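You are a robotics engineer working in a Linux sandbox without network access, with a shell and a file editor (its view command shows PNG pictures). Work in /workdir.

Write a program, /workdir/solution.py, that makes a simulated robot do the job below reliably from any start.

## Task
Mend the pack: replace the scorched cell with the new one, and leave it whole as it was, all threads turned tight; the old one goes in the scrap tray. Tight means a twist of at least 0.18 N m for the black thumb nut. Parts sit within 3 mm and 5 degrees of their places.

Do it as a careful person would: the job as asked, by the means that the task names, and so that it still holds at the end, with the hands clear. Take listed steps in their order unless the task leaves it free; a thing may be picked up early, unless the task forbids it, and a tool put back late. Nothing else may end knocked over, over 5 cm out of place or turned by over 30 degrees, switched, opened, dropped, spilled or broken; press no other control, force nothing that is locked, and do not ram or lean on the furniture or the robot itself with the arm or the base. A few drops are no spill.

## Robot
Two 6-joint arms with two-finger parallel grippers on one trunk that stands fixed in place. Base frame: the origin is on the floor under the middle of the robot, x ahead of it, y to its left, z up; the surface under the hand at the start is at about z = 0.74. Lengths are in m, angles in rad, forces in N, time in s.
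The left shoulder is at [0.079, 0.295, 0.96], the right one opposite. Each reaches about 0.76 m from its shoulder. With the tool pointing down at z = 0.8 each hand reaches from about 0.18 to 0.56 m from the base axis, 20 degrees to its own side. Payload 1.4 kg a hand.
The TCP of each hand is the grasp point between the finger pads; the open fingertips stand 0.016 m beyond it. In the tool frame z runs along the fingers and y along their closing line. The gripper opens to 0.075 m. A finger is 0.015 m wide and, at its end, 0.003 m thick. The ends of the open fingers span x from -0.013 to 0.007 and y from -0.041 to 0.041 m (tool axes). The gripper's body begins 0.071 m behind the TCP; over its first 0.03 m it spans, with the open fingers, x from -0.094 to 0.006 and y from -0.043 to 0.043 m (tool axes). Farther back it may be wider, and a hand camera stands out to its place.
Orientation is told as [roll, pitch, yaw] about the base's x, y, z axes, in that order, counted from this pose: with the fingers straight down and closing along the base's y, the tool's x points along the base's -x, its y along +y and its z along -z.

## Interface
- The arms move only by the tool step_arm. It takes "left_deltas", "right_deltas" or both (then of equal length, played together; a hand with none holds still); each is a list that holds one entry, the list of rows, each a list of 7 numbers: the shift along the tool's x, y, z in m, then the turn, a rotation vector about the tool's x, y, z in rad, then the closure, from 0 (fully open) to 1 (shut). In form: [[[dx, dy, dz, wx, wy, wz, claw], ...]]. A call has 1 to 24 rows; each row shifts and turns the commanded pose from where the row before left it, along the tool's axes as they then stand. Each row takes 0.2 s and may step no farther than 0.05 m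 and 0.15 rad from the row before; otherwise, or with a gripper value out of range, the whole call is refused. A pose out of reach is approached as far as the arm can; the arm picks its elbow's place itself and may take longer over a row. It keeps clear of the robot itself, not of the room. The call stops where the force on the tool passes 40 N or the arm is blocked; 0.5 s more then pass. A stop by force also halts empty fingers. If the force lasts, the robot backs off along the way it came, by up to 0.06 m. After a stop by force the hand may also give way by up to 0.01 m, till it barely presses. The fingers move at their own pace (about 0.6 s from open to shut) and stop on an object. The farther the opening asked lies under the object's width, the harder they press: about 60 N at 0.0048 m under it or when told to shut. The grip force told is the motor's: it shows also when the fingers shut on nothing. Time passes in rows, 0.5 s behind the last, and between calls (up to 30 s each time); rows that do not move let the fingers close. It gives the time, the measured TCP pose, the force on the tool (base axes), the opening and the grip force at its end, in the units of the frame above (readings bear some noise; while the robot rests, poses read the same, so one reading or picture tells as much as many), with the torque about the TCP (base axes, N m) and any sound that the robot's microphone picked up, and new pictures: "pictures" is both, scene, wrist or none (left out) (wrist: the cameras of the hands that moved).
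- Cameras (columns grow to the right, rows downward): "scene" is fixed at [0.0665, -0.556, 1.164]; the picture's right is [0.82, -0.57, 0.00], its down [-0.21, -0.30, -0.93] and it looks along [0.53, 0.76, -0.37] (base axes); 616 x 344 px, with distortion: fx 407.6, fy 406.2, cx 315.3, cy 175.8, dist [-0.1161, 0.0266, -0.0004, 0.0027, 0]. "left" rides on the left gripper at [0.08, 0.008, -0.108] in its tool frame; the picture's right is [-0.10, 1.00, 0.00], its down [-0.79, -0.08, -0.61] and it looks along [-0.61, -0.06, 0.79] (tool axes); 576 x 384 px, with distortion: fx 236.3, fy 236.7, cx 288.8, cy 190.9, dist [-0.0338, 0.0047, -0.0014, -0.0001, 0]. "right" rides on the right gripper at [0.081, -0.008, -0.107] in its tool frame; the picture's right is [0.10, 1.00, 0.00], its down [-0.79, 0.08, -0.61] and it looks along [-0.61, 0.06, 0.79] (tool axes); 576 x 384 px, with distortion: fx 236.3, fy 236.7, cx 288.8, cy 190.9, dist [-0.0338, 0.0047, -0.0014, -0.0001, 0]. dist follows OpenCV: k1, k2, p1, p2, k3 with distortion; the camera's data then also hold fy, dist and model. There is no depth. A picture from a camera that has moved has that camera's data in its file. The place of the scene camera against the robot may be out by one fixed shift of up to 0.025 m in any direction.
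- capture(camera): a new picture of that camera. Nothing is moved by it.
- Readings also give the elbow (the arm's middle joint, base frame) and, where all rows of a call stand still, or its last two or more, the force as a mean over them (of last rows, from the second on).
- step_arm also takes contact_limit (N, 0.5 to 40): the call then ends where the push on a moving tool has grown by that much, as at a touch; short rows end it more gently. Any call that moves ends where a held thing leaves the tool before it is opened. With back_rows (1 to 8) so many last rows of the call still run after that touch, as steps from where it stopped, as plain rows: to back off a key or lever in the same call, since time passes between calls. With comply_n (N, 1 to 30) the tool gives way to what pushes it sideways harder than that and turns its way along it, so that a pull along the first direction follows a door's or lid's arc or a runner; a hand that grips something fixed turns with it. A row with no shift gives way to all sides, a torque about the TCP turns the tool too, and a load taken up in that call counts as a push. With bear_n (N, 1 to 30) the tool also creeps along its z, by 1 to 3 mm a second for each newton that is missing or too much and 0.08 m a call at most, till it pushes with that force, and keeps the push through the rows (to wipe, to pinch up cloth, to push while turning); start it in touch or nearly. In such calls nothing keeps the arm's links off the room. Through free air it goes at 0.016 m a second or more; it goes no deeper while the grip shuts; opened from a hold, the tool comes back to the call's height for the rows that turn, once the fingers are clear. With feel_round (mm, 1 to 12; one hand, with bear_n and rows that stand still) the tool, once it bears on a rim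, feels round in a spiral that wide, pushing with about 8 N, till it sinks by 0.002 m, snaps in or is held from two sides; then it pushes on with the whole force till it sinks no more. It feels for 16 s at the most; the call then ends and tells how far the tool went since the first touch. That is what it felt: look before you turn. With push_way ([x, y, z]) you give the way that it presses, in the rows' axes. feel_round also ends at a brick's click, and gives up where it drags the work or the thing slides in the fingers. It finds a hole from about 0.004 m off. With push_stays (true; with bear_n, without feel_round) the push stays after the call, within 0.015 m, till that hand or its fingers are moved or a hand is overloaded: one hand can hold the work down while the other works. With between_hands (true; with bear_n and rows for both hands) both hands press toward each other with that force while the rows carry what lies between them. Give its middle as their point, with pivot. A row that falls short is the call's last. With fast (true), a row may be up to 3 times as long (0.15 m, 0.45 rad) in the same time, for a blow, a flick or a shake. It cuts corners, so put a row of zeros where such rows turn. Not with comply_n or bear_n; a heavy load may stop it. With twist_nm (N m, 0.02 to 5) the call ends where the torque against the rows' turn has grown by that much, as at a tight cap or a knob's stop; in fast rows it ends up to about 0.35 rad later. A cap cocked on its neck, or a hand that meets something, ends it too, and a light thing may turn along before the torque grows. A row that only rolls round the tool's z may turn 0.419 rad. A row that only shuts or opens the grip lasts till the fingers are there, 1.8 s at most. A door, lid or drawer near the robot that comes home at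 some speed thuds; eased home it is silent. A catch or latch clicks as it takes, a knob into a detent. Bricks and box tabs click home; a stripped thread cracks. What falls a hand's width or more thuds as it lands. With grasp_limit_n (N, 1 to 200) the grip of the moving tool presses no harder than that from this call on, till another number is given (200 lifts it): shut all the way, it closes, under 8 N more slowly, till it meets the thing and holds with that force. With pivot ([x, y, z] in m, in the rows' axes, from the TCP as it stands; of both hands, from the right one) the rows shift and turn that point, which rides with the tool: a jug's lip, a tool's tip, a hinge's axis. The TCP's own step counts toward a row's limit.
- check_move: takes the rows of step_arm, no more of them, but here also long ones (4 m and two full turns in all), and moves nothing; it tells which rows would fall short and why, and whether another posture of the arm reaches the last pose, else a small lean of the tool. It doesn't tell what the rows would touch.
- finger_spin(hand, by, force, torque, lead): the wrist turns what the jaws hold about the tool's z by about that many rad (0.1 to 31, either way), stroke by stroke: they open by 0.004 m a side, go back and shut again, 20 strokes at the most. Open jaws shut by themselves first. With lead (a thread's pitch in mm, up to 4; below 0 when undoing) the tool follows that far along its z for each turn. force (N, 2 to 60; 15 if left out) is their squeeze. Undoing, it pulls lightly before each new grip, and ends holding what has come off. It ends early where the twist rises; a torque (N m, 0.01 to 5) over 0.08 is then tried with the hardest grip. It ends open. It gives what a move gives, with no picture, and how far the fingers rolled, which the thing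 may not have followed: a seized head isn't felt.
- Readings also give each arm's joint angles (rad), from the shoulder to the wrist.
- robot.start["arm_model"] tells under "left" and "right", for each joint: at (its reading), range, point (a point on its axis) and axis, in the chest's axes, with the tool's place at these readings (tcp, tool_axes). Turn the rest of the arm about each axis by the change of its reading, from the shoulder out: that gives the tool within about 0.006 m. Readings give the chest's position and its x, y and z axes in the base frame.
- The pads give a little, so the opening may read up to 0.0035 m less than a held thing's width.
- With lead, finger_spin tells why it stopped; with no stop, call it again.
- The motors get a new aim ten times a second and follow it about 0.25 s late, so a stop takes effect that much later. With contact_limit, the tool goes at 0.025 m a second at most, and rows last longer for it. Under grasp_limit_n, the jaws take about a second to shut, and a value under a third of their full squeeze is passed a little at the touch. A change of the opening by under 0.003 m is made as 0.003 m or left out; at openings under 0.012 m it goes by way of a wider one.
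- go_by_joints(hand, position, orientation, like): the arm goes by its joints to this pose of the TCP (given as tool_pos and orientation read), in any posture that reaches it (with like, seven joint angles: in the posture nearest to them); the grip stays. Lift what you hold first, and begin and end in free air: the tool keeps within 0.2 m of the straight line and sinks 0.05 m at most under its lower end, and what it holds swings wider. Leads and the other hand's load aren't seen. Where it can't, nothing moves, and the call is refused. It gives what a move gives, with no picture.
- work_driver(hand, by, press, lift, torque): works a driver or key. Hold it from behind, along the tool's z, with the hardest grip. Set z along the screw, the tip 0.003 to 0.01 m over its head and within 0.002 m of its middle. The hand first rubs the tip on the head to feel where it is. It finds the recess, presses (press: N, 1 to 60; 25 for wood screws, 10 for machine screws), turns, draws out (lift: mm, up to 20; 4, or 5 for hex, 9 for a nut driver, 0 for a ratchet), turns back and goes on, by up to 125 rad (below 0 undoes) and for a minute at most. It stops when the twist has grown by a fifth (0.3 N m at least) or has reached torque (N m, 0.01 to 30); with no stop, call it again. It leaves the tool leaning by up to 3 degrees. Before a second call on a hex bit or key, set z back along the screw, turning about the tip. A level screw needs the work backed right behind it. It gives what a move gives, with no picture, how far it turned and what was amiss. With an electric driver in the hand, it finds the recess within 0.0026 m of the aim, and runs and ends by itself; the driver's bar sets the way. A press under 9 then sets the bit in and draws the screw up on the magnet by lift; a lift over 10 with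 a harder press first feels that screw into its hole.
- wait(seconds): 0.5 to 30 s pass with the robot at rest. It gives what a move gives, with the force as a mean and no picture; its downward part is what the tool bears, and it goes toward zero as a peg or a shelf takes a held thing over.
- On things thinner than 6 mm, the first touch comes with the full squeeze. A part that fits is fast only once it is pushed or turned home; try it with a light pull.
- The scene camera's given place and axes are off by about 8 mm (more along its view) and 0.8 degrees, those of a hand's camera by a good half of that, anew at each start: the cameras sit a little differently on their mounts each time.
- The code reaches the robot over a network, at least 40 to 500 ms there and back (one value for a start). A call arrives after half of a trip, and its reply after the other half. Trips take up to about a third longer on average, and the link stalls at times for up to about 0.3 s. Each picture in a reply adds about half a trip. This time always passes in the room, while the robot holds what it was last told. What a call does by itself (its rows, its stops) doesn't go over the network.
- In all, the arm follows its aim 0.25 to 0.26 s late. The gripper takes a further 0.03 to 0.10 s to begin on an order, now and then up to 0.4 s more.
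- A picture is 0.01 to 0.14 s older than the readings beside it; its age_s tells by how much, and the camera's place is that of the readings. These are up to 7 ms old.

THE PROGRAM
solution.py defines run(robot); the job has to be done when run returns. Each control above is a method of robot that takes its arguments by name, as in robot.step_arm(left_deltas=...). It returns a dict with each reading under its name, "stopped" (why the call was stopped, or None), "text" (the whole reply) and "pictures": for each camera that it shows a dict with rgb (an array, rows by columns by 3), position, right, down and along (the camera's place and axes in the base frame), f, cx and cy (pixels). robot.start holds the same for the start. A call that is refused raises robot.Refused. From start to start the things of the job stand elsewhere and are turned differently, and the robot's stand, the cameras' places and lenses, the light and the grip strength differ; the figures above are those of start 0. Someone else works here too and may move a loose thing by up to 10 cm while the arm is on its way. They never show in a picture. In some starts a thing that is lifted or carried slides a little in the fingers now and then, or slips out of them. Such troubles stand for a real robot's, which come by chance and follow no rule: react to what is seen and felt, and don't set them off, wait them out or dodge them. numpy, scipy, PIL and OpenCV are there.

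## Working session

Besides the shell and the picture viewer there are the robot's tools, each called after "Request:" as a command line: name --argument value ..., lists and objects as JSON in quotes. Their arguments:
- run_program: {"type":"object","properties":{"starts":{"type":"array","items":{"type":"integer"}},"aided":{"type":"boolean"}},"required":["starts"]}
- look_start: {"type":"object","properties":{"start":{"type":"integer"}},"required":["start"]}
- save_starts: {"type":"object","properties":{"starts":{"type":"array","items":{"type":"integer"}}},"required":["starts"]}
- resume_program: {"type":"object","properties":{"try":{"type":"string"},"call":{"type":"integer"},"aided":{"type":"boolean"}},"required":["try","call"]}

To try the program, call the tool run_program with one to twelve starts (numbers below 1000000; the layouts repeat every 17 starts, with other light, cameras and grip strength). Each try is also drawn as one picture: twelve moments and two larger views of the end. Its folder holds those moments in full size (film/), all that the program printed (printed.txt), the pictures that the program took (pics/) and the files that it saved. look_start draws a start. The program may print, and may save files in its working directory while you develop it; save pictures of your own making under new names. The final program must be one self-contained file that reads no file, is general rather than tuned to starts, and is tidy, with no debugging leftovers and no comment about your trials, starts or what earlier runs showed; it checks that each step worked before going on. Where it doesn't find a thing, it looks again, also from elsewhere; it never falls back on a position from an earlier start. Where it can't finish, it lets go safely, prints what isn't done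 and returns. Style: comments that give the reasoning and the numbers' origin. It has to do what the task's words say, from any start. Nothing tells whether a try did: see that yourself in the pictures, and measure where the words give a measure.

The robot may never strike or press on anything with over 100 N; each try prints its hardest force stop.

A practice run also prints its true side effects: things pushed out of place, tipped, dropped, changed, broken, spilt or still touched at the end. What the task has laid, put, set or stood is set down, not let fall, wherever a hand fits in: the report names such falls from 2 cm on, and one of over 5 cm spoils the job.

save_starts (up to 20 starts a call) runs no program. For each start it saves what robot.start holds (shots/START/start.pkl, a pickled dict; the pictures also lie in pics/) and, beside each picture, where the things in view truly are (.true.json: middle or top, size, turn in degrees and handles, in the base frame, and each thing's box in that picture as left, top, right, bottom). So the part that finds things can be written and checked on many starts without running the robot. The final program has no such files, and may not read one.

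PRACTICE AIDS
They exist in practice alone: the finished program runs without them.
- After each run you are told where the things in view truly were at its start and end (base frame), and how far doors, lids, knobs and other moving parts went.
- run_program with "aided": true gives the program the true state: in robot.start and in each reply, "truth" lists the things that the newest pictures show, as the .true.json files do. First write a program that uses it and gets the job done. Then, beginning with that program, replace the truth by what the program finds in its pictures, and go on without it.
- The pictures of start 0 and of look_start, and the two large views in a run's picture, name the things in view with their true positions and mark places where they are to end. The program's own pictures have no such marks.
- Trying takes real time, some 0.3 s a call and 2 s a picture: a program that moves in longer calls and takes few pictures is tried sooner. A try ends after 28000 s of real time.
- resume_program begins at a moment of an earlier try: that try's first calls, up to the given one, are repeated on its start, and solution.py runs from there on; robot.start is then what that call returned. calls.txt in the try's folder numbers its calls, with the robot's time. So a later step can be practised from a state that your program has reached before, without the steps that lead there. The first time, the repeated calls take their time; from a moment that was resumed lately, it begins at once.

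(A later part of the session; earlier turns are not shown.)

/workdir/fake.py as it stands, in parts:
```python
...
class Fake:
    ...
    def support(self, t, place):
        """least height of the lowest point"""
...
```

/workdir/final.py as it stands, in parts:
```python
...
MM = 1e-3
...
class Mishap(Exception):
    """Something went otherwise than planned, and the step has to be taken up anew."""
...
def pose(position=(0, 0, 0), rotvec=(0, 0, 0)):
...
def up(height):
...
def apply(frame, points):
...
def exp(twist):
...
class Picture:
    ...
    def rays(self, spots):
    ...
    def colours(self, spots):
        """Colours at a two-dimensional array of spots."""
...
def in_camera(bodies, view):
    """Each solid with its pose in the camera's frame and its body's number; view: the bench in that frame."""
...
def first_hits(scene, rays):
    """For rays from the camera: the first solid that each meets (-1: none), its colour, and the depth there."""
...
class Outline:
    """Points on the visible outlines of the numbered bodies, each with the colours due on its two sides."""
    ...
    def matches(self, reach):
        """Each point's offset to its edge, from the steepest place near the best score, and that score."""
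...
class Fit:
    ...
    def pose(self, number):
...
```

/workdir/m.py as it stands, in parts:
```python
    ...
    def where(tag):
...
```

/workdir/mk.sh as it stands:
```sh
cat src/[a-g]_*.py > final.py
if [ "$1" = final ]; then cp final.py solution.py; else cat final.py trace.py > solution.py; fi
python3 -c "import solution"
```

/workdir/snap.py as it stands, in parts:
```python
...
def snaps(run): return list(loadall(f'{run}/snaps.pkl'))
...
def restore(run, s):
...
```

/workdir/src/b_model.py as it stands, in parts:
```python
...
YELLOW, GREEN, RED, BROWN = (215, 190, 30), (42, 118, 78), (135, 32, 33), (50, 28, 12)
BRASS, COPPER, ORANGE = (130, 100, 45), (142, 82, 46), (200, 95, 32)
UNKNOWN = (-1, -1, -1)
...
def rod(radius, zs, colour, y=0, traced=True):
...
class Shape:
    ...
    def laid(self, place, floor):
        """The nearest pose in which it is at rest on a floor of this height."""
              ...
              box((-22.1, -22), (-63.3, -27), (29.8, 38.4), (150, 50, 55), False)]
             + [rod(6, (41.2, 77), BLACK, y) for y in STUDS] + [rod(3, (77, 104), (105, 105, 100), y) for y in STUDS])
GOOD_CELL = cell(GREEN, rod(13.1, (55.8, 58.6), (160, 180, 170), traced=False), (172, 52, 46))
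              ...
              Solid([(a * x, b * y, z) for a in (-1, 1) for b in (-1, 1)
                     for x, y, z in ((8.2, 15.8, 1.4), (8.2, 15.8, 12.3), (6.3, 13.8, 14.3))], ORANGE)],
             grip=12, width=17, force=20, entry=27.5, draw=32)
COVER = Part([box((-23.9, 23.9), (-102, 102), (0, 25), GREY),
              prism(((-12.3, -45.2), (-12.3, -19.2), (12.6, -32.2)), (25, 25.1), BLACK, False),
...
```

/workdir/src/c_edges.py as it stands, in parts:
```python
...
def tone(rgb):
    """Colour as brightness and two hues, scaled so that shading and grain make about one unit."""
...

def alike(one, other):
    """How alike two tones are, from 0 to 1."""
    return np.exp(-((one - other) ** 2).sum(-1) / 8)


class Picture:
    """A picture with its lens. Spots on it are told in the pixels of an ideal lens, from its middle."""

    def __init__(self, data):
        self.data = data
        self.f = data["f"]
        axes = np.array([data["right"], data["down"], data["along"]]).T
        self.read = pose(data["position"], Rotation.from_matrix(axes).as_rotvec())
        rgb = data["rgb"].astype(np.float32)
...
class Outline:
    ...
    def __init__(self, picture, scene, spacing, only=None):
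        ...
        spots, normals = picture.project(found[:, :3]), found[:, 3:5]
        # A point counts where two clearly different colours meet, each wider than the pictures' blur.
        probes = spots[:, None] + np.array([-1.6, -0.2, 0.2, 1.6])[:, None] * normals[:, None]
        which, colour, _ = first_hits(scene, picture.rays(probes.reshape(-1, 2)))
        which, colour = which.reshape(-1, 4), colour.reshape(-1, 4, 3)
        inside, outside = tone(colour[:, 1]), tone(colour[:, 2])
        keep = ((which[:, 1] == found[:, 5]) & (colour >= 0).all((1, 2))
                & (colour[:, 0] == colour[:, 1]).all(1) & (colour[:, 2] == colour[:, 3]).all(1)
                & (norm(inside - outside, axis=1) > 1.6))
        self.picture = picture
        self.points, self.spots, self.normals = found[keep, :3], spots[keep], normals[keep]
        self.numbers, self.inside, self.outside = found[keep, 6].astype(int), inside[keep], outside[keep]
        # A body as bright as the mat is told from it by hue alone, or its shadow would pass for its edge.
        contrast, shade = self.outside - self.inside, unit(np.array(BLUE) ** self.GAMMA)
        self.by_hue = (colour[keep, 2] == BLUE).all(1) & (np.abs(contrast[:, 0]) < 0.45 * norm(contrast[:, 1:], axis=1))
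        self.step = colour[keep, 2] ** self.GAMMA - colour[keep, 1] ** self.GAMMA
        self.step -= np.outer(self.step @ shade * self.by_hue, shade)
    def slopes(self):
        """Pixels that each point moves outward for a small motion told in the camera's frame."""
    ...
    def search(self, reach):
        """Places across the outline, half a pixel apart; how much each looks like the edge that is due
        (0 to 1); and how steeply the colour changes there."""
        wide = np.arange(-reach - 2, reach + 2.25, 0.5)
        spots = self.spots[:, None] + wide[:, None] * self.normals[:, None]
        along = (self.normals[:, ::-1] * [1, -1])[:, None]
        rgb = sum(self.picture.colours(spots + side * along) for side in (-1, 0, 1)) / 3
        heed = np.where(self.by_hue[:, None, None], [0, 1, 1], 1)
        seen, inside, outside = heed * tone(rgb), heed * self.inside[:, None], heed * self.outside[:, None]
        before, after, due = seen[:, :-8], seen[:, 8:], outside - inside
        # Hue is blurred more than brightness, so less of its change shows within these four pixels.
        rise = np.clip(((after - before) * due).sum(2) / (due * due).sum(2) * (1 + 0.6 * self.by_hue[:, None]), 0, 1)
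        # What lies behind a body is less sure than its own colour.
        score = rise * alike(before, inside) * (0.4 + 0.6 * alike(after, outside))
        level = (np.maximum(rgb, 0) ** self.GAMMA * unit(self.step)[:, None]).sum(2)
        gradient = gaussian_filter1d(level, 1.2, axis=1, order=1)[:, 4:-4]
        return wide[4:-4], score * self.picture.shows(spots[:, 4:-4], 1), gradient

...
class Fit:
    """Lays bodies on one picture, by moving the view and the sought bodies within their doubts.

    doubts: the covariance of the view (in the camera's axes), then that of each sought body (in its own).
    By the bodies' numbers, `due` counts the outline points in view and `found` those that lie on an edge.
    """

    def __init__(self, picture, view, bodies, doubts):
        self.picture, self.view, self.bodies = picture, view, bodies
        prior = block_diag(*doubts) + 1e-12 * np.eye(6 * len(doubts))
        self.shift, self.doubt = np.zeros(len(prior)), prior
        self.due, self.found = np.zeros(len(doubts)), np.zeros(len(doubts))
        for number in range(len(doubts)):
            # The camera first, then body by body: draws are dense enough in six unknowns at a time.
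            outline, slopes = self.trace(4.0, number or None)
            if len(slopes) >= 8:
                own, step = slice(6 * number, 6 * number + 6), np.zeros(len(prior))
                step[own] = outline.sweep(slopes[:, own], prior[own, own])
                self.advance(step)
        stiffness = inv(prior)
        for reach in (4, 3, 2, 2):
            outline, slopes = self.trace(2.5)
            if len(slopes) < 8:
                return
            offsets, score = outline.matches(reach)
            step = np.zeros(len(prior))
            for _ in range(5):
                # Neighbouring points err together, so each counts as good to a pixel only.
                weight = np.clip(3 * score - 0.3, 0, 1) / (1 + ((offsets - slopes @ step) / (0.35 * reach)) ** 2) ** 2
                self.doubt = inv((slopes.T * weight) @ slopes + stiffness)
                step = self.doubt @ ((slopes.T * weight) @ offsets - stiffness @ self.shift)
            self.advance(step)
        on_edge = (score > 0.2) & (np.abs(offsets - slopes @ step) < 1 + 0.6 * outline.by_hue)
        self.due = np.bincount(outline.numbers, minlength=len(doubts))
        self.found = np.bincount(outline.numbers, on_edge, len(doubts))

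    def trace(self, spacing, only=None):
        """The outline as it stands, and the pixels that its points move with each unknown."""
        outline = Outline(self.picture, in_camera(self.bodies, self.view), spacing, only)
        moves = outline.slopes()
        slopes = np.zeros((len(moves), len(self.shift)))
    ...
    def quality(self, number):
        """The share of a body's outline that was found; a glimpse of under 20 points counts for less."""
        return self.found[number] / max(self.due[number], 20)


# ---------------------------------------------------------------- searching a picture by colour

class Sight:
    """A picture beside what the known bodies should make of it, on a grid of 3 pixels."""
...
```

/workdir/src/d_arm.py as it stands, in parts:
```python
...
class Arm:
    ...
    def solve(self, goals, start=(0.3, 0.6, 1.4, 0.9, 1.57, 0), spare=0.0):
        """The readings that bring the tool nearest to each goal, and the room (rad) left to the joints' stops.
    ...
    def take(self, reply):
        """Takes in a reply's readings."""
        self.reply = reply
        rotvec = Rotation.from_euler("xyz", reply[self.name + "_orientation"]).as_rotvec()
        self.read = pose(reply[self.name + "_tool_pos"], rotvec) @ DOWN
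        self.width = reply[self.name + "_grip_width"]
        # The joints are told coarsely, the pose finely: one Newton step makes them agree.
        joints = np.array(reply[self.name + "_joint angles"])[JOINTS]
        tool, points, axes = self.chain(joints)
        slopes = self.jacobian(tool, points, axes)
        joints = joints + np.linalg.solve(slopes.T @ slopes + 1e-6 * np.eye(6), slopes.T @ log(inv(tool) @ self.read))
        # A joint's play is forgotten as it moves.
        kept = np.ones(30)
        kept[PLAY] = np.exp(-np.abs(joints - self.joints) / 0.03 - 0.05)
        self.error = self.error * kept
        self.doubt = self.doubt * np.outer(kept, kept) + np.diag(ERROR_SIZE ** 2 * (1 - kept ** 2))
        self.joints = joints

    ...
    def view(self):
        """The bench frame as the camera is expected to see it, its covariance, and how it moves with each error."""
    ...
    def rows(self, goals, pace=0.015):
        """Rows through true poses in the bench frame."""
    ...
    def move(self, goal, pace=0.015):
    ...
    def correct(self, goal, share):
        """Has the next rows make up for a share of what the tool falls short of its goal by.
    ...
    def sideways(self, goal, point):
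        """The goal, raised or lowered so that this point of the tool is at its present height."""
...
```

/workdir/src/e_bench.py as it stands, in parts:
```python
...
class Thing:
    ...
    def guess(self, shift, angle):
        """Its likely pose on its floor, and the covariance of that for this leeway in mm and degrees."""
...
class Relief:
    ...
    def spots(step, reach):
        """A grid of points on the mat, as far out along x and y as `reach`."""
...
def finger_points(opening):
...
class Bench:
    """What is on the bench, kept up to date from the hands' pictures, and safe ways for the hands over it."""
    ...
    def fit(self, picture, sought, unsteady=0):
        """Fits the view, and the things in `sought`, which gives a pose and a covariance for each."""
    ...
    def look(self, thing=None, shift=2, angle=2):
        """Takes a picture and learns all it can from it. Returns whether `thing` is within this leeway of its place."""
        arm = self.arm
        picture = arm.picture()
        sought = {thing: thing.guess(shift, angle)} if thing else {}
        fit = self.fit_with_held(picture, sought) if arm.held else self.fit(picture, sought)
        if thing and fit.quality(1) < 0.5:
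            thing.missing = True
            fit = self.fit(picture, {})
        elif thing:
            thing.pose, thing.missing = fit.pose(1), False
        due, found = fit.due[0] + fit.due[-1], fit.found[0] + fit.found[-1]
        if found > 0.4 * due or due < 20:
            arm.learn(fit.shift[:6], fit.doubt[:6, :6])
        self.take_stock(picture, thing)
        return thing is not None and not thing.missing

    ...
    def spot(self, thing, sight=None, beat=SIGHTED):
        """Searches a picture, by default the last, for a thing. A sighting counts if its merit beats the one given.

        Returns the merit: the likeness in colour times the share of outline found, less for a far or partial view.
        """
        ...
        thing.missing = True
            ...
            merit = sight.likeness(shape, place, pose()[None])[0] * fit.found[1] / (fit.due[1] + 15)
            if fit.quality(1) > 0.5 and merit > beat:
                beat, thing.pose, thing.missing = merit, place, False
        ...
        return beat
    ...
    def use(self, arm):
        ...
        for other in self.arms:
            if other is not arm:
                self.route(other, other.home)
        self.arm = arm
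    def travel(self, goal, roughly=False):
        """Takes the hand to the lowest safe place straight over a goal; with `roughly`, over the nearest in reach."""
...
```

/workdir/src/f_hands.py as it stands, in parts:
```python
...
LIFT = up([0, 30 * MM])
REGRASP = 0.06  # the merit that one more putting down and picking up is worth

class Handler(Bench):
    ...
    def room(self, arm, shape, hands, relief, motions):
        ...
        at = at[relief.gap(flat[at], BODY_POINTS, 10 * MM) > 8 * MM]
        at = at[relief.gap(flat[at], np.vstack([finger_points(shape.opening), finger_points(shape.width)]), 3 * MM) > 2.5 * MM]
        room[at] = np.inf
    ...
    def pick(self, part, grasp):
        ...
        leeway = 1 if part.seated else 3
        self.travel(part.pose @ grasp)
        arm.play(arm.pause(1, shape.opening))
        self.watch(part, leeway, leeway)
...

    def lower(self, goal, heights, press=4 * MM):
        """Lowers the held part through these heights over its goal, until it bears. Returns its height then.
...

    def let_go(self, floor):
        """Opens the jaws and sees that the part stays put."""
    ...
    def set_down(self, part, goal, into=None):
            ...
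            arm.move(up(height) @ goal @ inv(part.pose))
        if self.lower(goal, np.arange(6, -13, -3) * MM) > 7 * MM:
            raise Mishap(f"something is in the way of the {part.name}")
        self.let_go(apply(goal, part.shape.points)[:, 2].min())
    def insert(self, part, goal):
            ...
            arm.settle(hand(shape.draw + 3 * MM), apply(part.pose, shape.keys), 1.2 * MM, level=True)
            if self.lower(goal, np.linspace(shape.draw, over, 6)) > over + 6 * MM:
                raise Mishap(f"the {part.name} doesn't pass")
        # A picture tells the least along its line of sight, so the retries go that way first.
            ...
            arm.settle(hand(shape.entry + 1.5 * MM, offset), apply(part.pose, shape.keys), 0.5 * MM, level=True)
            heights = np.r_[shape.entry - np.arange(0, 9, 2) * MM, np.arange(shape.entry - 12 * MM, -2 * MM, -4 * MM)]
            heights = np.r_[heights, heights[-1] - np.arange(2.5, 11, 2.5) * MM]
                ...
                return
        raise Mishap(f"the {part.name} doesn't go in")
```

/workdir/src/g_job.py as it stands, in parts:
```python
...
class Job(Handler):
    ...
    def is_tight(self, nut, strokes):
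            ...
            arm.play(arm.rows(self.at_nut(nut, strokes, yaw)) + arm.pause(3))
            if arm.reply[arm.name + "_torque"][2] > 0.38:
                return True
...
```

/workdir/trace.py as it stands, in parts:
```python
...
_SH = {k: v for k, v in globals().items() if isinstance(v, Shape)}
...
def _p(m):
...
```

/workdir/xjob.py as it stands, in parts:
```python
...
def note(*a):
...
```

View /workdir/v/a.png

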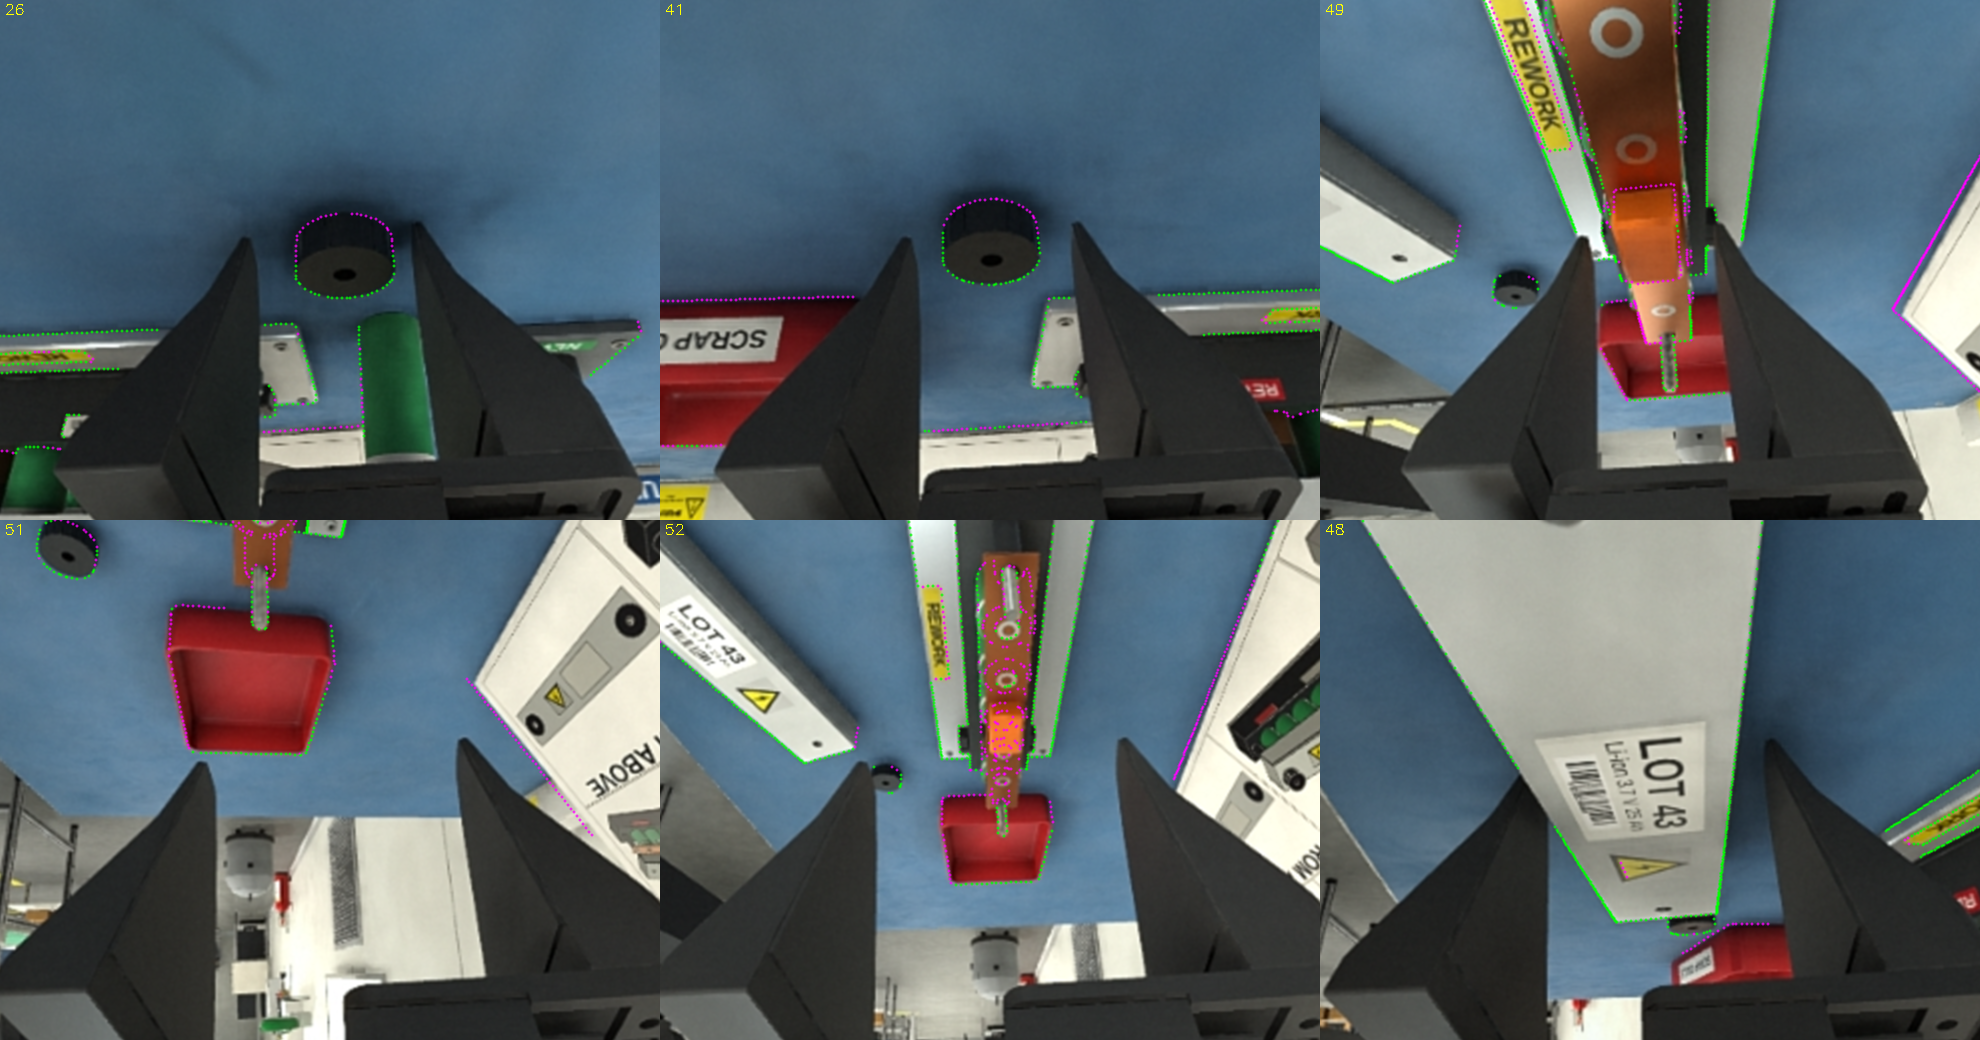

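```bash
cd /workdir && export OMP_NUM_THREADS=1 OPENBLAS_NUM_THREADS=1; python3 see.py 020 49 57 k=5 w=700 h=1300 x=325 y=125 cols=2 && cp v/a.png v/b.png; python3 - <<'E'
from snap import *
from snap import _p
run='runs/020_start18'; s=snaps(run)[48]; job,pic=restore(run,s); th=job.strip
f=job.fit(pic,{th:th.guess(1,1)}); print(_p(f.pose(1)))
o=Outline(pic,in_camera(f.bodies,f.view),2.5,1); off,sc=o.matches(2); P=apply(inv(f.view@f.pose(1)),o.points)/MM
for i in range(0,len(off),6):
    prof=pic.colours((o.spots[i]+np.arange(-3,3.1,1.5)[:,None]*o.normals[i])[None])[0]
    print(P[i].round(),'off %.1f sc %.2f'%(off[i],sc[i]),o.outside[i].round(),' '.join('%3d,%3d,%3d'%tuple(c) for c in prof))
E
```

```text
49 ['look', '_looked', 'watch'] False ['207/264 64/174 297/374', '196/652 299/374']
57 ['look', '_looked', 'watch'] False ['223/269 72/172 269/350', '202/660 270/350']
[0.6 -0.1 77.1 | -0.0 0.0 -0.1]
[ 10. -95.   1.] off 0.1 sc 0.23 [18.  6.  3.] 147, 90, 72 157, 98, 82 164, 86, 79 169, 71, 74 172, 66, 72
[ -9. -95.   1.] off 0.5 sc 0.00 [18.  6.  3.] 220,168,143 222,167,147 190,120,108 149, 61, 58 149, 55, 58
[-11.  71.   1.] off 0.5 sc 0.00 [17. -0. -0.] 227,159,110 219,158,117 126, 87, 61  64, 55, 50  59, 63, 67
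[-11.  57.   1.] off -0.1 sc 0.32 [18. -4. -0.] 115, 71, 43 110, 72, 43  89, 81, 51  78,106, 80  50, 76, 63
[-11.  47.   1.] off 1.1 sc 0.44 [17. -0. -0.]  76, 43, 25  77, 45, 27  83, 61, 49  59, 54, 52  50, 55, 56
[-11.  36.   1.] off 0.9 sc 0.36 [18. -4. -0.]  73, 39, 21  68, 41, 18  85, 93, 59  75,133, 89  66,133, 95
[-11.  23.   1.] off -0.3 sc 0.83 [17. -0. -0.] 118, 55, 30 111, 58, 37  81, 53, 42  56, 52, 52  45, 50, 53
[-11.   9.   1.] off -1.1 sc 0.51 [18. -4. -0.] 150, 72, 30 127, 73, 38  85, 88, 55  86,131,104  50, 80, 66
[-11. -51.   1.] off -0.5 sc 0.05 [18. -4. -0.] 229,172,138 221,180,147 123,125, 89  94,126, 96  53, 53, 40
[-11. -64.   1.] off 0.5 sc 0.00 [18.  6.  3.] 227,173,142 231,179,156 133, 72, 59 101, 23, 22 110, 25, 29
[-11. -74.   1.] off 0.5 sc 0.00 [18.  6.  3.] 223,171,142 225,169,147 158, 85, 72 126, 30, 29 133, 28, 32
[-11. -83.   1.] off 0.5 sc 0.00 [18.  6.  3.] 221,170,143 228,173,152 172, 95, 84 140, 37, 36 148, 37, 40
[-11. -93.   1.] off 0.0 sc 0.00 [18.  6.  3.] 218,165,143 225,168,150 179,107, 97 149, 65, 65 148, 60, 64
[ 11. -88.   1.] off -0.3 sc 0.59 [18.  6.  3.] 151,106, 79 150,102, 79 140, 70, 58 134, 38, 37 138, 32, 34
[ 11. -79.   1.] off -0.2 sc 0.65 [18.  6.  3.] 148,103, 75 150,100, 76 135, 67, 53 124, 33, 30 129, 30, 31
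[ 11. -69.   1.] off 0.2 sc 0.71 [18.  6.  3.] 143, 97, 70 146, 96, 72 135, 74, 59 107, 26, 22 112, 24, 27
[ 11. -60.   1.] off 0.2 sc 0.65 [18.  6.  3.] 136, 90, 64 137, 90, 66 121, 69, 55  89, 24, 22  90, 19, 22
[ 11. -47.   1.] off -0.2 sc 0.22 [18. -4. -0.] 136, 91, 62 130, 92, 65 104, 97, 76  64, 83, 82  44, 60, 75
[ 11. -20.   1.] off -0.4 sc 0.13 [18. -4. -0.] 120, 72, 51 109, 69, 48  90, 66, 52  92, 87, 85  49, 51, 51
[11.  7.  1.] off -1.5 sc 0.00 [18. -4. -0.] 102, 43, 16  75, 40, 18  77, 83, 59  61, 88, 70  25, 38, 31
[11. 32.  1.] off 0.1 sc 0.26 [18. -4. -0.]  89, 36, 15  92, 57, 32  91, 97, 69  48, 70, 50  20, 30, 22
[11. 56.  1.] off 0.0 sc 0.35 [17. -0. -0.]  61, 34, 17  76, 47, 31  62, 48, 36  23, 22, 18  20, 22, 21
[11. 67.  1.] off 0.9 sc 0.21 [18. -4. -0.]  98, 59, 35  96, 69, 46 127,130,120  81, 93, 90  20, 24, 22
[ 2. 16.  1.] off -1.5 sc 0.00 [19.  3.  4.] 128, 56, 14  92, 26,  3  85, 17,  0  91, 19,  0 100, 22,  1
[-6. 16.  1.] off -1.5 sc 0.00 [19.  3.  4.] 132, 58, 18  94, 25,  0  90, 21,  1  98, 24,  2 103, 25,  3
[ -1. -14.  14.] off -1.5 sc 0.00 [19.  3.  4.] 156, 82, 47 159, 89, 53 190,127, 94 203,146,113 202,147,115
[-8. 16.  7.] off 1.4 sc 0.64 [19.  3.  4.] 153, 66, 11 154, 67, 13 158, 78, 32 123, 73, 38  84, 94, 61
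[ 8. 16.  3.] off 0.5 sc 0.00 [19.  3.  4.] 132, 57, 19 121, 51, 20 104, 38, 15  91, 26,  6  82, 28,  9
[  8. -14.  12.] off 0.5 sc 0.00 [19.  3.  4.] 147, 78, 44 159,103, 78 188,147,130 145,107, 86 116, 90, 74
[ 8.  1. 12.] off -1.0 sc 0.00 [19.  3.  4.] 163, 82, 41 140, 65, 26 119, 56, 23 109, 60, 35  91, 60, 42
```

View /workdir/v/b.png

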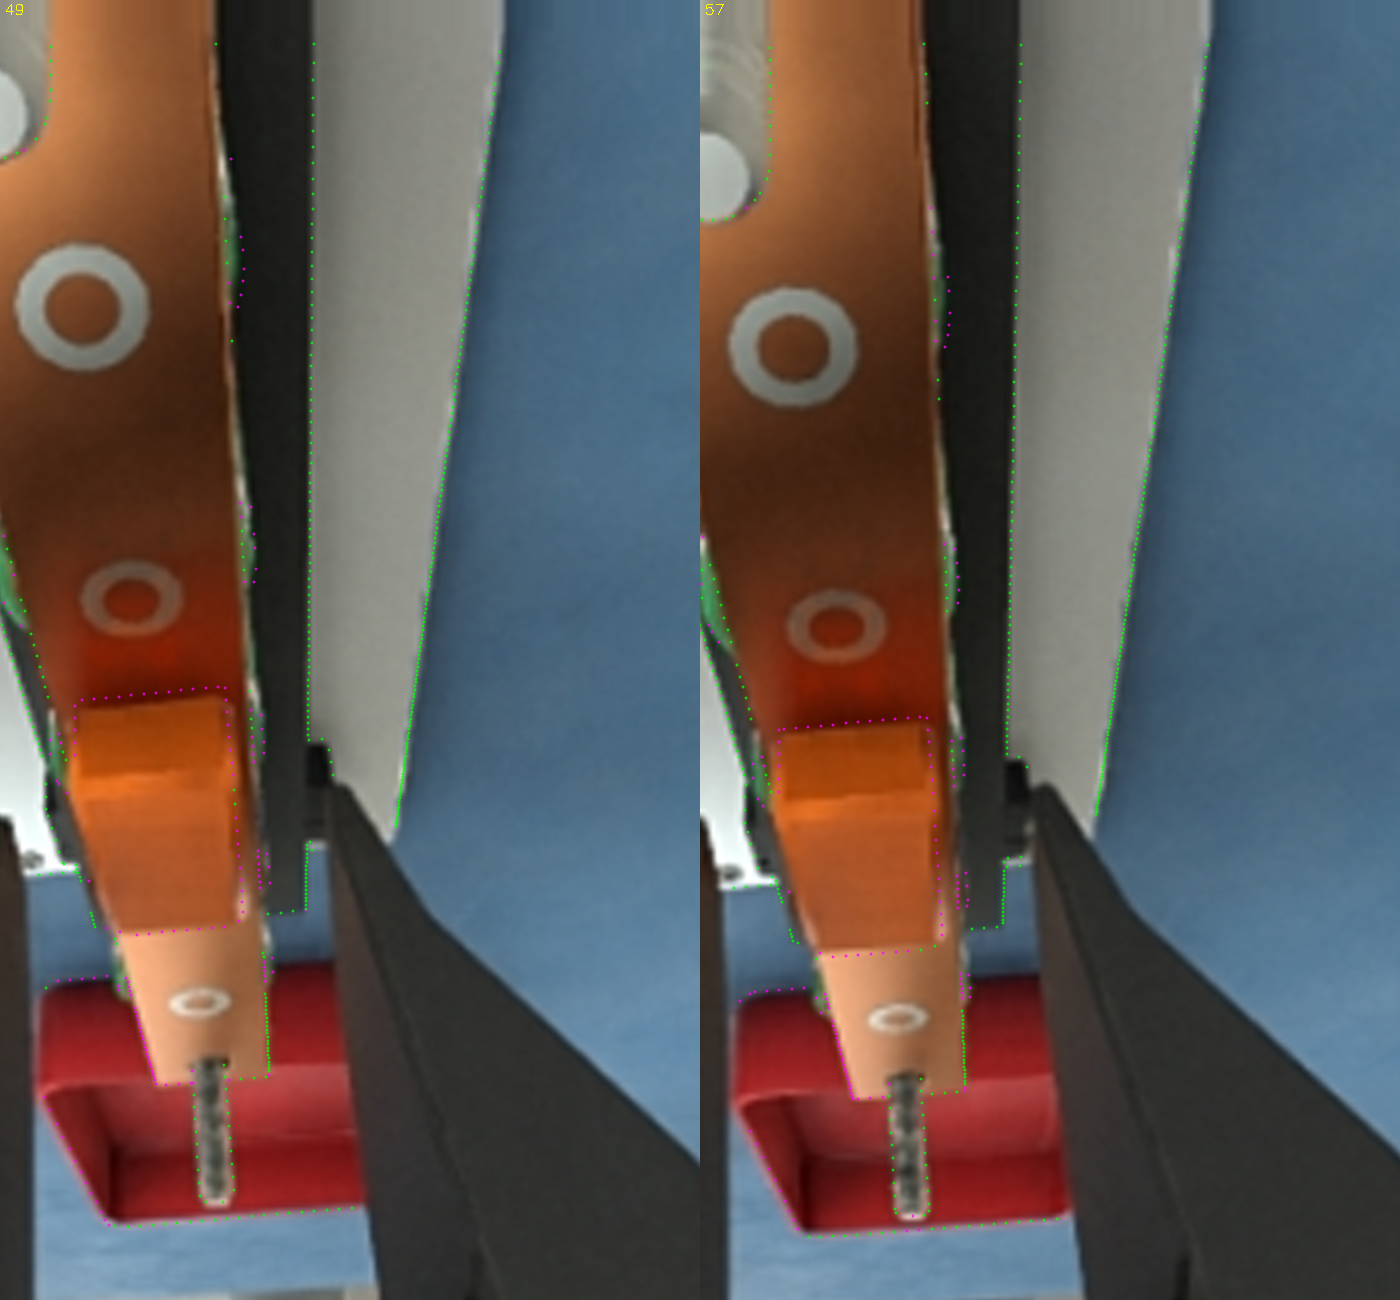

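```bash
cd /workdir && export OMP_NUM_THREADS=1 OPENBLAS_NUM_THREADS=1; cat > reg.py <<'E'
"""reg.py RUN... : re-look and list qualities"""
from snap import *
from snap import _p,_T,_hand
fits=[]; f0=Bench.fit
def keep(self,*a,**k):
    fits.append(f0(self,*a,**k)); return fits[-1]
Bench.fit=keep
for r in sys.argv[1:]:
    run=glob.glob(f'runs/{r}*')[0]; rows={}; L=[]
    for s in snaps(run):
        if s['chain'][0]!='look': continue
        del fits[:]
        job,pic=restore(run,s)
        for t in job.things:
            if t.seated: t.missing=False
        a=s['args']; th=None if a['thing'] is None else job.things[a['thing']]
        ok=job.look(th,a['shift'],a['angle']); f=fits[0]
        L.append((f.found[0]+f.found[-1],f.due[0]+f.due[-1]))
        if th: rows.setdefault(th.name,[]).append('%d:%.0f'%(s['n'],100*f.quality(1))+('/%.0f'%(100*f.support[1]) if hasattr(f,'support') else '')+('' if ok else '!'))
        if job.arm.held: rows.setdefault('held '+job.arm.held.name,[]).append('%d:%.0f'%(s['n'],100*f.quality(len(f.due)-2))+('*'*(len(fits)-1)))
    L=np.array(L); print(run,'landmarks %.3f'%(L[:,0].sum()/L[:,1].sum()),'worst',np.sort(L[:,0]/np.maximum(L[:,1],1)+(L[:,1]<20))[:5].round(2)*100)
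    for k,v in rows.items(): print('  ',k,' '.join(v))
E
python3 reg.py 020
python3 - <<'E'
p='src/c_edges.py'; s=open(p).read()
old=s[s.index("def alike(one, other):"):s.index("class Picture:")]
new='''def heed(due):
    """Weights for a tone's three parts: the stronger its hue, the less its brightness says, which light and sheen change."""
    return np.where([True, False, False], 1 / (1 + norm(due[..., 1:], axis=-1, keepdims=True) / 3), 1)


def alike(seen, due):
    """How alike two tones are, from 0 to 1."""
    return np.exp(-((heed(due) * (seen - due)) ** 2).sum(-1) / 8)


'''
s=s.replace(old,new)
old=s[s.index("        heed = np.where(self.by_hue"):s.index("        # Hue is blurred more")]
new='''        seen, inside, outside = tone(rgb), self.inside[:, None], self.outside[:, None]
        before, after = seen[:, :-8], seen[:, 8:]
        weights = np.minimum(heed(inside), heed(outside))
        due = weights * (outside - inside)
'''
s=s.replace(old,new)
s=s.replace("rise = np.clip(((after - before) * due).sum(2)","rise = np.clip((weights * (after - before) * due).sum(2)")
s=s.replace("& (norm(inside - outside, axis=1) > 1.6))","& (norm(np.minimum(heed(inside), heed(outside)) * (inside - outside), axis=1) > 1.6))")
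s=s.replace('''        self.found = np.bincount(outline.numbers, on_edge, len(doubts))
''','''        self.found = np.bincount(outline.numbers, on_edge, len(doubts))
        for number in range(1, len(doubts)):
            own = slice(6 * number, 6 * number + 6)
            told, due = ((slopes[:, own].T * counts) @ slopes[:, own] + stiffness[own, own] for counts in (on_edge, 1))
            self.support[number] = np.linalg.eigvals(np.linalg.solve(due, told)).real.min()
''')
s=s.replace("self.due, self.found = np.zeros(len(doubts)), np.zeros(len(doubts))","self.due, self.found, self.support = np.zeros((3, len(doubts)))")
s=s.replace('''those that lie on an edge.
    """''','''those that lie on an edge.
    `support` is that share for the motion that they tell least: low for a long body that has moved lengthwise.
    """''')
open(p,'w').write(s)
p='src/b_model.py'; s=open(p).read()
s=s.replace("BRASS, COPPER, ORANGE = (130, 100, 45), (142, 82, 46), (200, 95, 32)","BRASS, COPPER, ORANGE, TIN = (130, 100, 45), (145, 88, 54), (170, 88, 45), (160, 150, 138)")
s=s.replace('''(6.3, 13.8, 14.3))], ORANGE)],
''','''(6.3, 13.8, 14.3))], ORANGE)]
             + [rod(radius, (1.4, top), colour, y) for y in (-60, -30, 30, 60) for radius, top, colour in ((5.5, 1.5, TIN), (3.3, 1.6, COPPER))],
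''')
open(p,'w').write(s)
E
sh mk.sh; python3 reg.py 020; python3 see.py 020 49 57 52 k=4 w=600 h=1100 x=305 y=135 cols=3
```

```text
runs/020_start18 landmarks 0.810 worst [48. 52. 55. 57. 59.]
   left nut 17:97 18:93 19:100 20:98 21:100 26:49!
   held left nut 23:100 24:100 25:100
   right nut 31:95 32:98 33:95 34:95 35:95 36:93 41:57
   held right nut 38:100 39:100 40:97
   cover 42:98 43:98 44:97 48:98
   held cover 45:96* 46:98 47:98
   contact strip 49:37! 53:39! 57:42! 61:33! 65:34! 69:40! 73:34! 77:40!
runs/020_start18 landmarks 0.820 worst [46. 51. 52. 52. 55.]
   left nut 17:97/90 18:93/79 19:100/100 20:98/94 21:100/100 26:62/39
   held left nut 23:100 24:100 25:100
   right nut 31:97/93 32:98/95 33:95/88 34:95/89 35:95/90 36:95/87 41:78/62
   held right nut 38:100 39:97 40:97
   cover 42:98/97 43:97/94 44:96/90 48:98/93
   held cover 45:96* 46:97 47:97
   contact strip 49:64/49 53:65/48 57:64/49 61:62/48 65:63/43 69:65/49 73:62/49 77:65/48
49 ['look', '_looked', 'watch'] True ['222/260 145/226 301/374']
57 ['look', '_looked', 'watch'] True ['232/270 138/214 275/350']
52 ['look', '_looked', 'visit'] False ['154/361 190/209']
```

View /workdir/v/a.png

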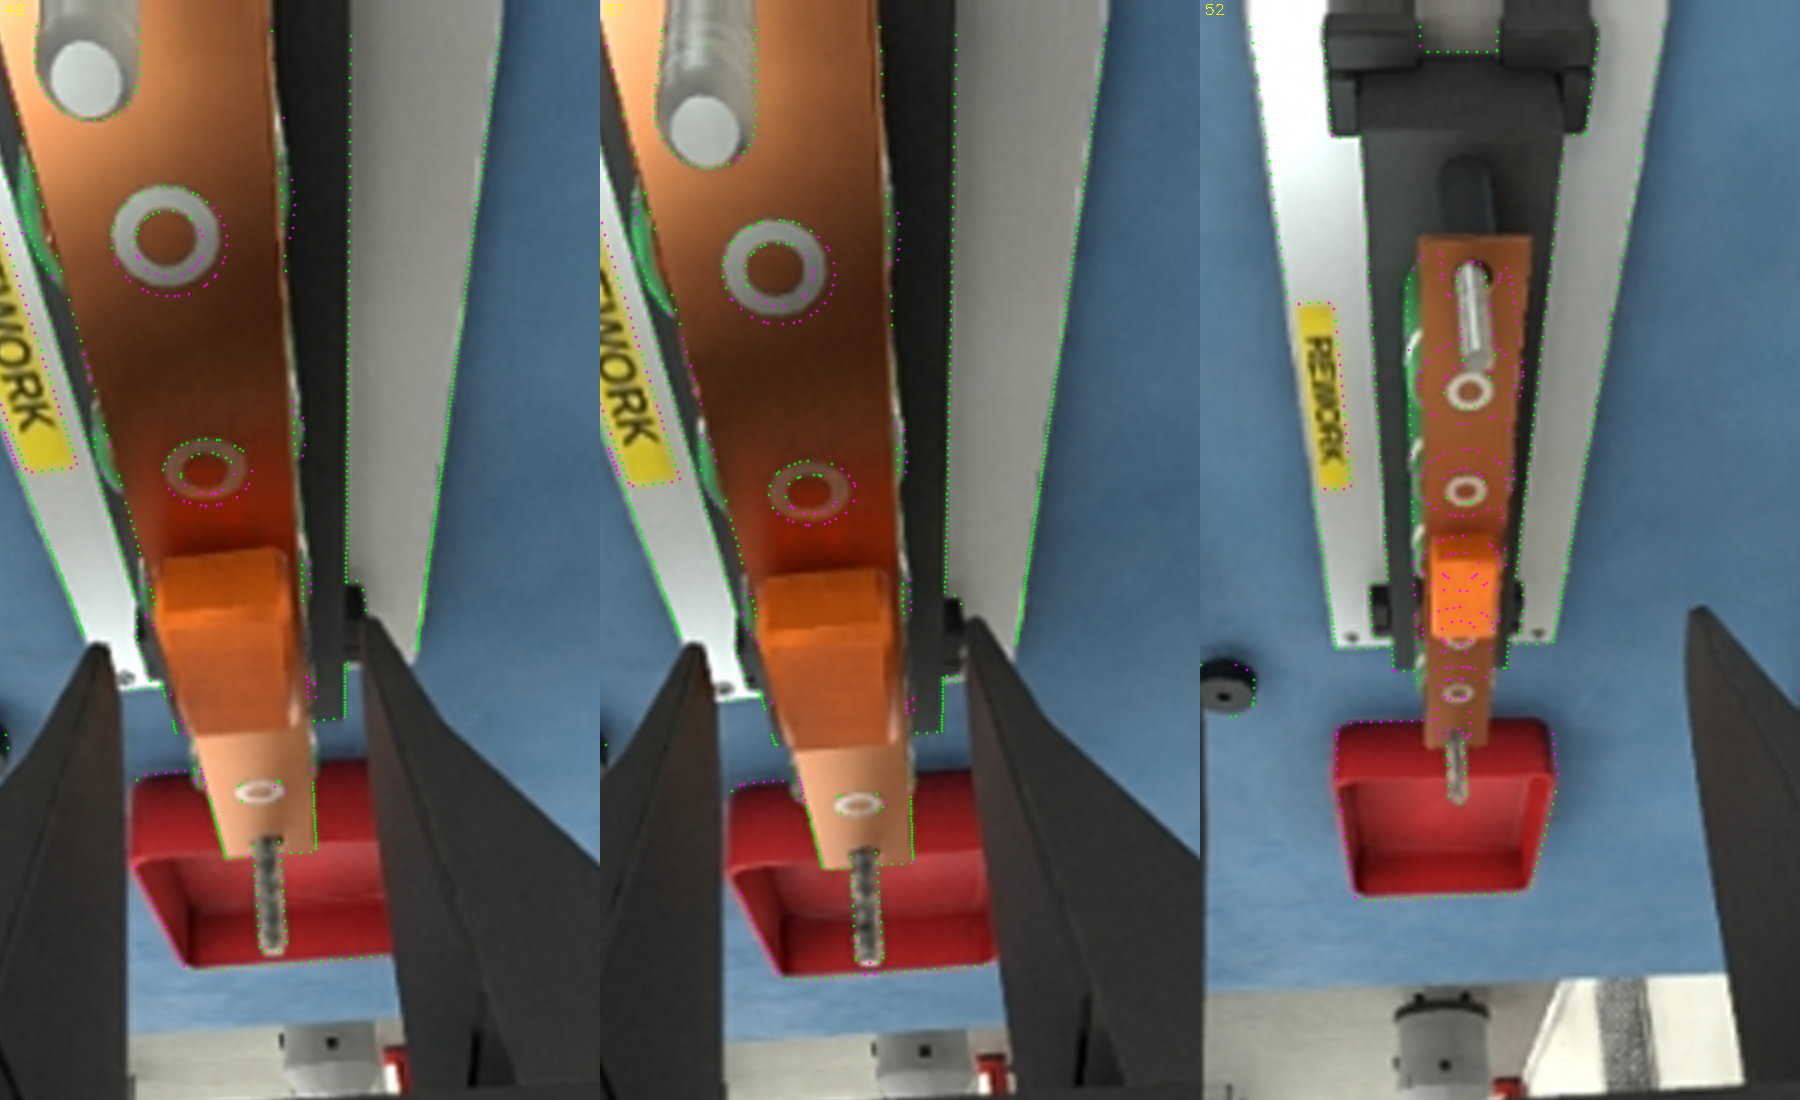

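```bash
cd /workdir && export OMP_NUM_THREADS=1 OPENBLAS_NUM_THREADS=1; sed -i 's/((5.5, 1.5, TIN), (3.3, 1.6, COPPER))/((5, 1.5, TIN), (3, 1.6, COPPER))/' src/b_model.py; sh mk.sh; cat > offs.py <<'E'
"""offs.py RUN... : mean offset (mm) and found share by solid"""
from snap import *
from snap import _p,_T,_SH
fits=[]; f0=Bench.fit
def keep(self,*a,**k):
    fits.append(f0(self,*a,**k)); return fits[-1]
Bench.fit=keep
name={id(so):(k,i) for k,sh in _SH.items() for i,so in enumerate(sh.solids)}
acc={}
for r in sys.argv[1:]:
    run=glob.glob(f'runs/{r}*')[0]
    for s in snaps(run):
        if s['chain'][0]!='look': continue
        del fits[:]
        job,pic=restore(run,s)
        for t in job.things:
            if t.seated: t.missing=False
        a=s['args']; th=None if a['thing'] is None else job.things[a['thing']]
        job.look(th,a['shift'],a['angle']); f=fits[0]
        sc_=in_camera(f.bodies,f.view); o=Outline(pic,sc_,2.5)
        if not len(o.spots): continue
        off,sc=o.matches(3); which=first_hits(sc_,pic.rays(o.spots-0.2*o.normals))[0]
        col=pic.colours((o.spots-2.5*o.normals)[None])[0]
        for w,d,q,p,c in zip(which,off,sc,o.points,col):
            if p[2]<0.25: acc.setdefault(name.get(id(sc_[w][0]),('?',0)),[]).append((d*p[2]/pic.f/MM,q,abs(d)<1,*c))
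for k,v in sorted(acc.items()):
    v=np.array(v); g=v[:,1]>0.2
    if len(v)>60: print(k,len(v),'score>.2 %.2f on %.2f off %.2f sd %.2f'%(g.mean(),(g&(v[:,2]>0)).mean(),np.median(v[g,0]) if g.any() else 9,v[g,0].std() if g.any() else 9),'col',np.median(v[:,3:],0).round(),_SH[k[0]].solids[k[1]].colour if k[0]!='?' else '')
E
python3 offs.py 020
```

```text
('BASE', 0) 5092 score>.2 0.86 on 0.86 off 0.01 sd 0.19 col [46. 53. 53.] (45, 47, 47)
('BASE', 1) 859 score>.2 0.98 on 0.94 off -0.14 sd 0.28 col [170. 178. 179.] (195, 195, 192)
('BASE', 5) 628 score>.2 0.95 on 0.85 off -0.04 sd 0.30 col [140. 144. 141.] (105, 105, 100)
('BASE', 6) 602 score>.2 0.94 on 0.91 off -0.02 sd 0.35 col [93. 97. 95.] (105, 105, 100)
('COVER', 0) 4284 score>.2 0.90 on 0.90 off -0.05 sd 0.16 col [177. 187. 192.] (195, 195, 192)
('COVER', 2) 595 score>.2 0.59 on 0.58 off -0.01 sd 0.20 col [219. 224.  43.] (215, 190, 30)
('FIXTURE', 0) 6672 score>.2 0.89 on 0.88 off -0.01 sd 0.29 col [137. 147. 149.] (150, 148, 146)
('FIXTURE', 1) 2253 score>.2 0.54 on 0.53 off 0.03 sd 0.34 col [170. 163.  51.] (215, 190, 30)
('FIXTURE', 2) 329 score>.2 0.99 on 0.97 off 0.23 sd 0.40 col [43. 47. 49.] (45, 47, 47)
('FIXTURE', 3) 399 score>.2 0.83 on 0.82 off 0.13 sd 0.36 col [47. 50. 50.] (45, 47, 47)
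('FIXTURE', 4) 338 score>.2 0.96 on 0.94 off 0.15 sd 0.32 col [30. 33. 34.] (45, 47, 47)
('FIXTURE', 5) 266 score>.2 0.98 on 0.96 off 0.05 sd 0.27 col [38. 41. 42.] (45, 47, 47)
('FIXTURE', 7) 121 score>.2 0.94 on 0.84 off -0.01 sd 0.49 col [42. 44. 45.] (45, 47, 47)
('FIXTURE', 9) 119 score>.2 1.00 on 0.88 off -0.04 sd 0.35 col [39. 42. 43.] (45, 47, 47)
('GOOD_CELL', 1) 2334 score>.2 0.52 on 0.48 off 0.23 sd 0.33 col [44. 81. 50.] (42, 118, 78)
('GOOD_CELL', 3) 75 score>.2 0.44 on 0.28 off 0.63 sd 0.18 col [69. 31. 15.] (172, 52, 46)
('NUT', 1) 1783 score>.2 0.93 on 0.92 off 0.07 sd 0.19 col [37. 40. 40.] (45, 47, 47)
('STRIP', 0) 3897 score>.2 0.81 on 0.75 off 0.07 sd 0.31 col [120.  75.  47.] (145, 88, 54)
('STRIP', 1) 90 score>.2 0.73 on 0.52 off -0.31 sd 0.59 col [260. 154.  87.] (170, 88, 45)
('STRIP', 2) 330 score>.2 1.00 on 0.99 off -0.06 sd 0.23 col [132. 136. 134.] (160, 150, 138)
('STRIP', 3) 195 score>.2 0.92 on 0.92 off -0.10 sd 0.16 col [104.  64.  41.] (145, 88, 54)
('STRIP', 4) 182 score>.2 0.77 on 0.74 off -0.12 sd 0.32 col [111.  75.  61.] (160, 150, 138)
('STRIP', 5) 95 score>.2 0.84 on 0.84 off -0.18 sd 0.12 col [100.  34.  13.] (145, 88, 54)
('STRIP', 6) 259 score>.2 0.76 on 0.74 off -0.14 sd 0.23 col [109.  74.  60.] (160, 150, 138)
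('STRIP', 7) 144 score>.2 0.67 on 0.67 off -0.21 sd 0.18 col [105.  34.  12.] (145, 88, 54)
('STRIP', 8) 411 score>.2 1.00 on 0.99 off -0.06 sd 0.18 col [131. 136. 135.] (160, 150, 138)
('STRIP', 9) 243 score>.2 0.96 on 0.96 off -0.11 sd 0.15 col [101.  62.  39.] (145, 88, 54)
```

```bash
cd /workdir && export OMP_NUM_THREADS=1 OPENBLAS_NUM_THREADS=1; python3 - <<'E'
p='src/b_model.py'; s=open(p).read()
s=s.replace("(105, 105, 100), y)","(118, 120, 116), y)").replace("(145, 88, 54), (170, 88, 45), (160, 150, 138)","(135, 82, 50), (165, 85, 44), (145, 140, 132)")
open(p,'w').write(s)
p='src/e_bench.py'; s=open(p).read()
s=s.replace("if thing and fit.quality(1) < 0.5:","if thing and not fit.shows(1):")
s=s.replace("if fit.quality(1) > 0.5 and merit > beat:","if fit.shows(1) and merit > beat:")
s=s.replace("            if other is not arm:\n","            if other is not arm and np.abs(other.joints - other.home).max() > 0.1:\n")
open(p,'w').write(s)
p='src/c_edges.py'; s=open(p).read()
s=s.replace('''        return self.found[number] / max(self.due[number], 20)
''','''        return self.found[number] / max(self.due[number], 20)

    def shows(self, number):
        """Whether a body is where it was laid. Shadows and sheen can cost it half of its outline."""
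        return self.quality(number) > 0.4 and self.support[number] > 0.15
''')
open(p,'w').write(s)
p='src/d_arm.py'; s=open(p).read()
s=s.replace('''        self.width = reply[self.name + "_grip_width"]
''','''        self.width = reply[self.name + "_grip_width"]
        self.push, self.twist = reply[self.name + "_force"][2], reply[self.name + "_torque"][2]
''')
open(p,'w').write(s)
p='src/g_job.py'; s=open(p).read()
s=s.replace('arm.reply[arm.name + "_torque"][2] > 0.38','arm.twist > 0.38')
open(p,'w').write(s)
p='src/f_hands.py'; s=open(p).read()
old=s[s.index("    def lower(self, goal, heights"):s.index("    def let_go(self, floor):")]
new='''    def height_over(self, goal):
        """How high the held part is over its goal."""
        part = self.arm.held
        return (apply(self.arm.tool @ part.pose, part.shape.middle) - apply(goal, part.shape.middle))[2]

    def lower(self, goal, heights, limit=TOUCH):
        """Aims the held part at these heights over its goal in turn, till it is down or pushes with `limit`.

        Returns whether it went through them freely. The arm pushes with 1.5 to 6 N for each mm that it is held back.
        """
        arm, part = self.arm, self.arm.held
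        hand = goal @ inv(part.pose)
        for height in heights:
            arm.correct(arm.sideways(hand, apply(part.pose, part.shape.middle)), 0.5)
            arm.move(up(height) @ hand, 0.005)
            if arm.push > limit:
                arm.move(up(height + arm.push / 4 * MM) @ hand, 0.005)
                return False
            if self.height_over(goal) < -0.7 * MM:
                return False
        return True

'''
s=s.replace(old,new)
s=s.replace('''        if self.lower(goal, np.arange(6, -13, -3) * MM) > 7 * MM:
            raise''','''        self.lower(goal, np.r_[6, np.arange(3, -11, -1.5)] * MM)
        if self.height_over(goal) > 7 * MM:
            raise''')
s=s.replace('''            if self.lower(goal, np.linspace(shape.draw, over, 6)) > over + 6 * MM:
''','''            if not self.lower(goal, np.arange(shape.draw, over, -4 * MM)):
''')
old=s[s.index("            heights = np.r_[shape.entry - np.arange"):s.index("        raise Mishap(f\"the {part.name} doesn't go in\")")]
new='''            place = pose(offset) @ goal
            # Once it is well inside, a snug fit is given a firm push, though not one that slides it in the jaws.
            if self.lower(place, shape.entry - np.arange(0, 10, 1.5) * MM) and self.height_over(goal) < shape.entry - 4 * MM:
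                self.lower(place, np.arange(shape.entry - 12 * MM, 4 * MM, -3.5 * MM), 20)
                self.lower(place, np.arange(3, -12, -1.5) * MM, 20)
            self.look()
            if self.height_over(goal) < min(3 * MM, shape.entry / 2):
                return
'''
s=s.replace(old,new)
s=s.replace('''REGRASP = 0.06  #''','''TOUCH = 6.5  # N; on the way down, the joints' friction alone reads up to 4
REGRASP = 0.06  #''')
s=s.replace("        self.travel(part.pose @ grasp)\n","        self.travel(up(28 * MM) @ part.pose @ grasp)\n")
s=s.replace("finger_points(shape.width)]), 3 * MM) > 2.5 * MM]","finger_points(shape.width)]), 3 * MM) > 1.5 * MM]")
open(p,'w').write(s)
E
sh mk.sh; cat > lg.sh <<'E'
#!/bin/sh
# lg.sh RUN FROM_REGEX [N] [grep -v regex]
awk -v p="$2" '$0~p{f=1} f' runs/$1*/note.txt | grep -v "${4:-spot }" | sed 's/  */ /g; s/\[ /[/g' | cut -c1-190 | head -${3:-100}
E
chmod +x lg.sh
```

```text
(no output)
```

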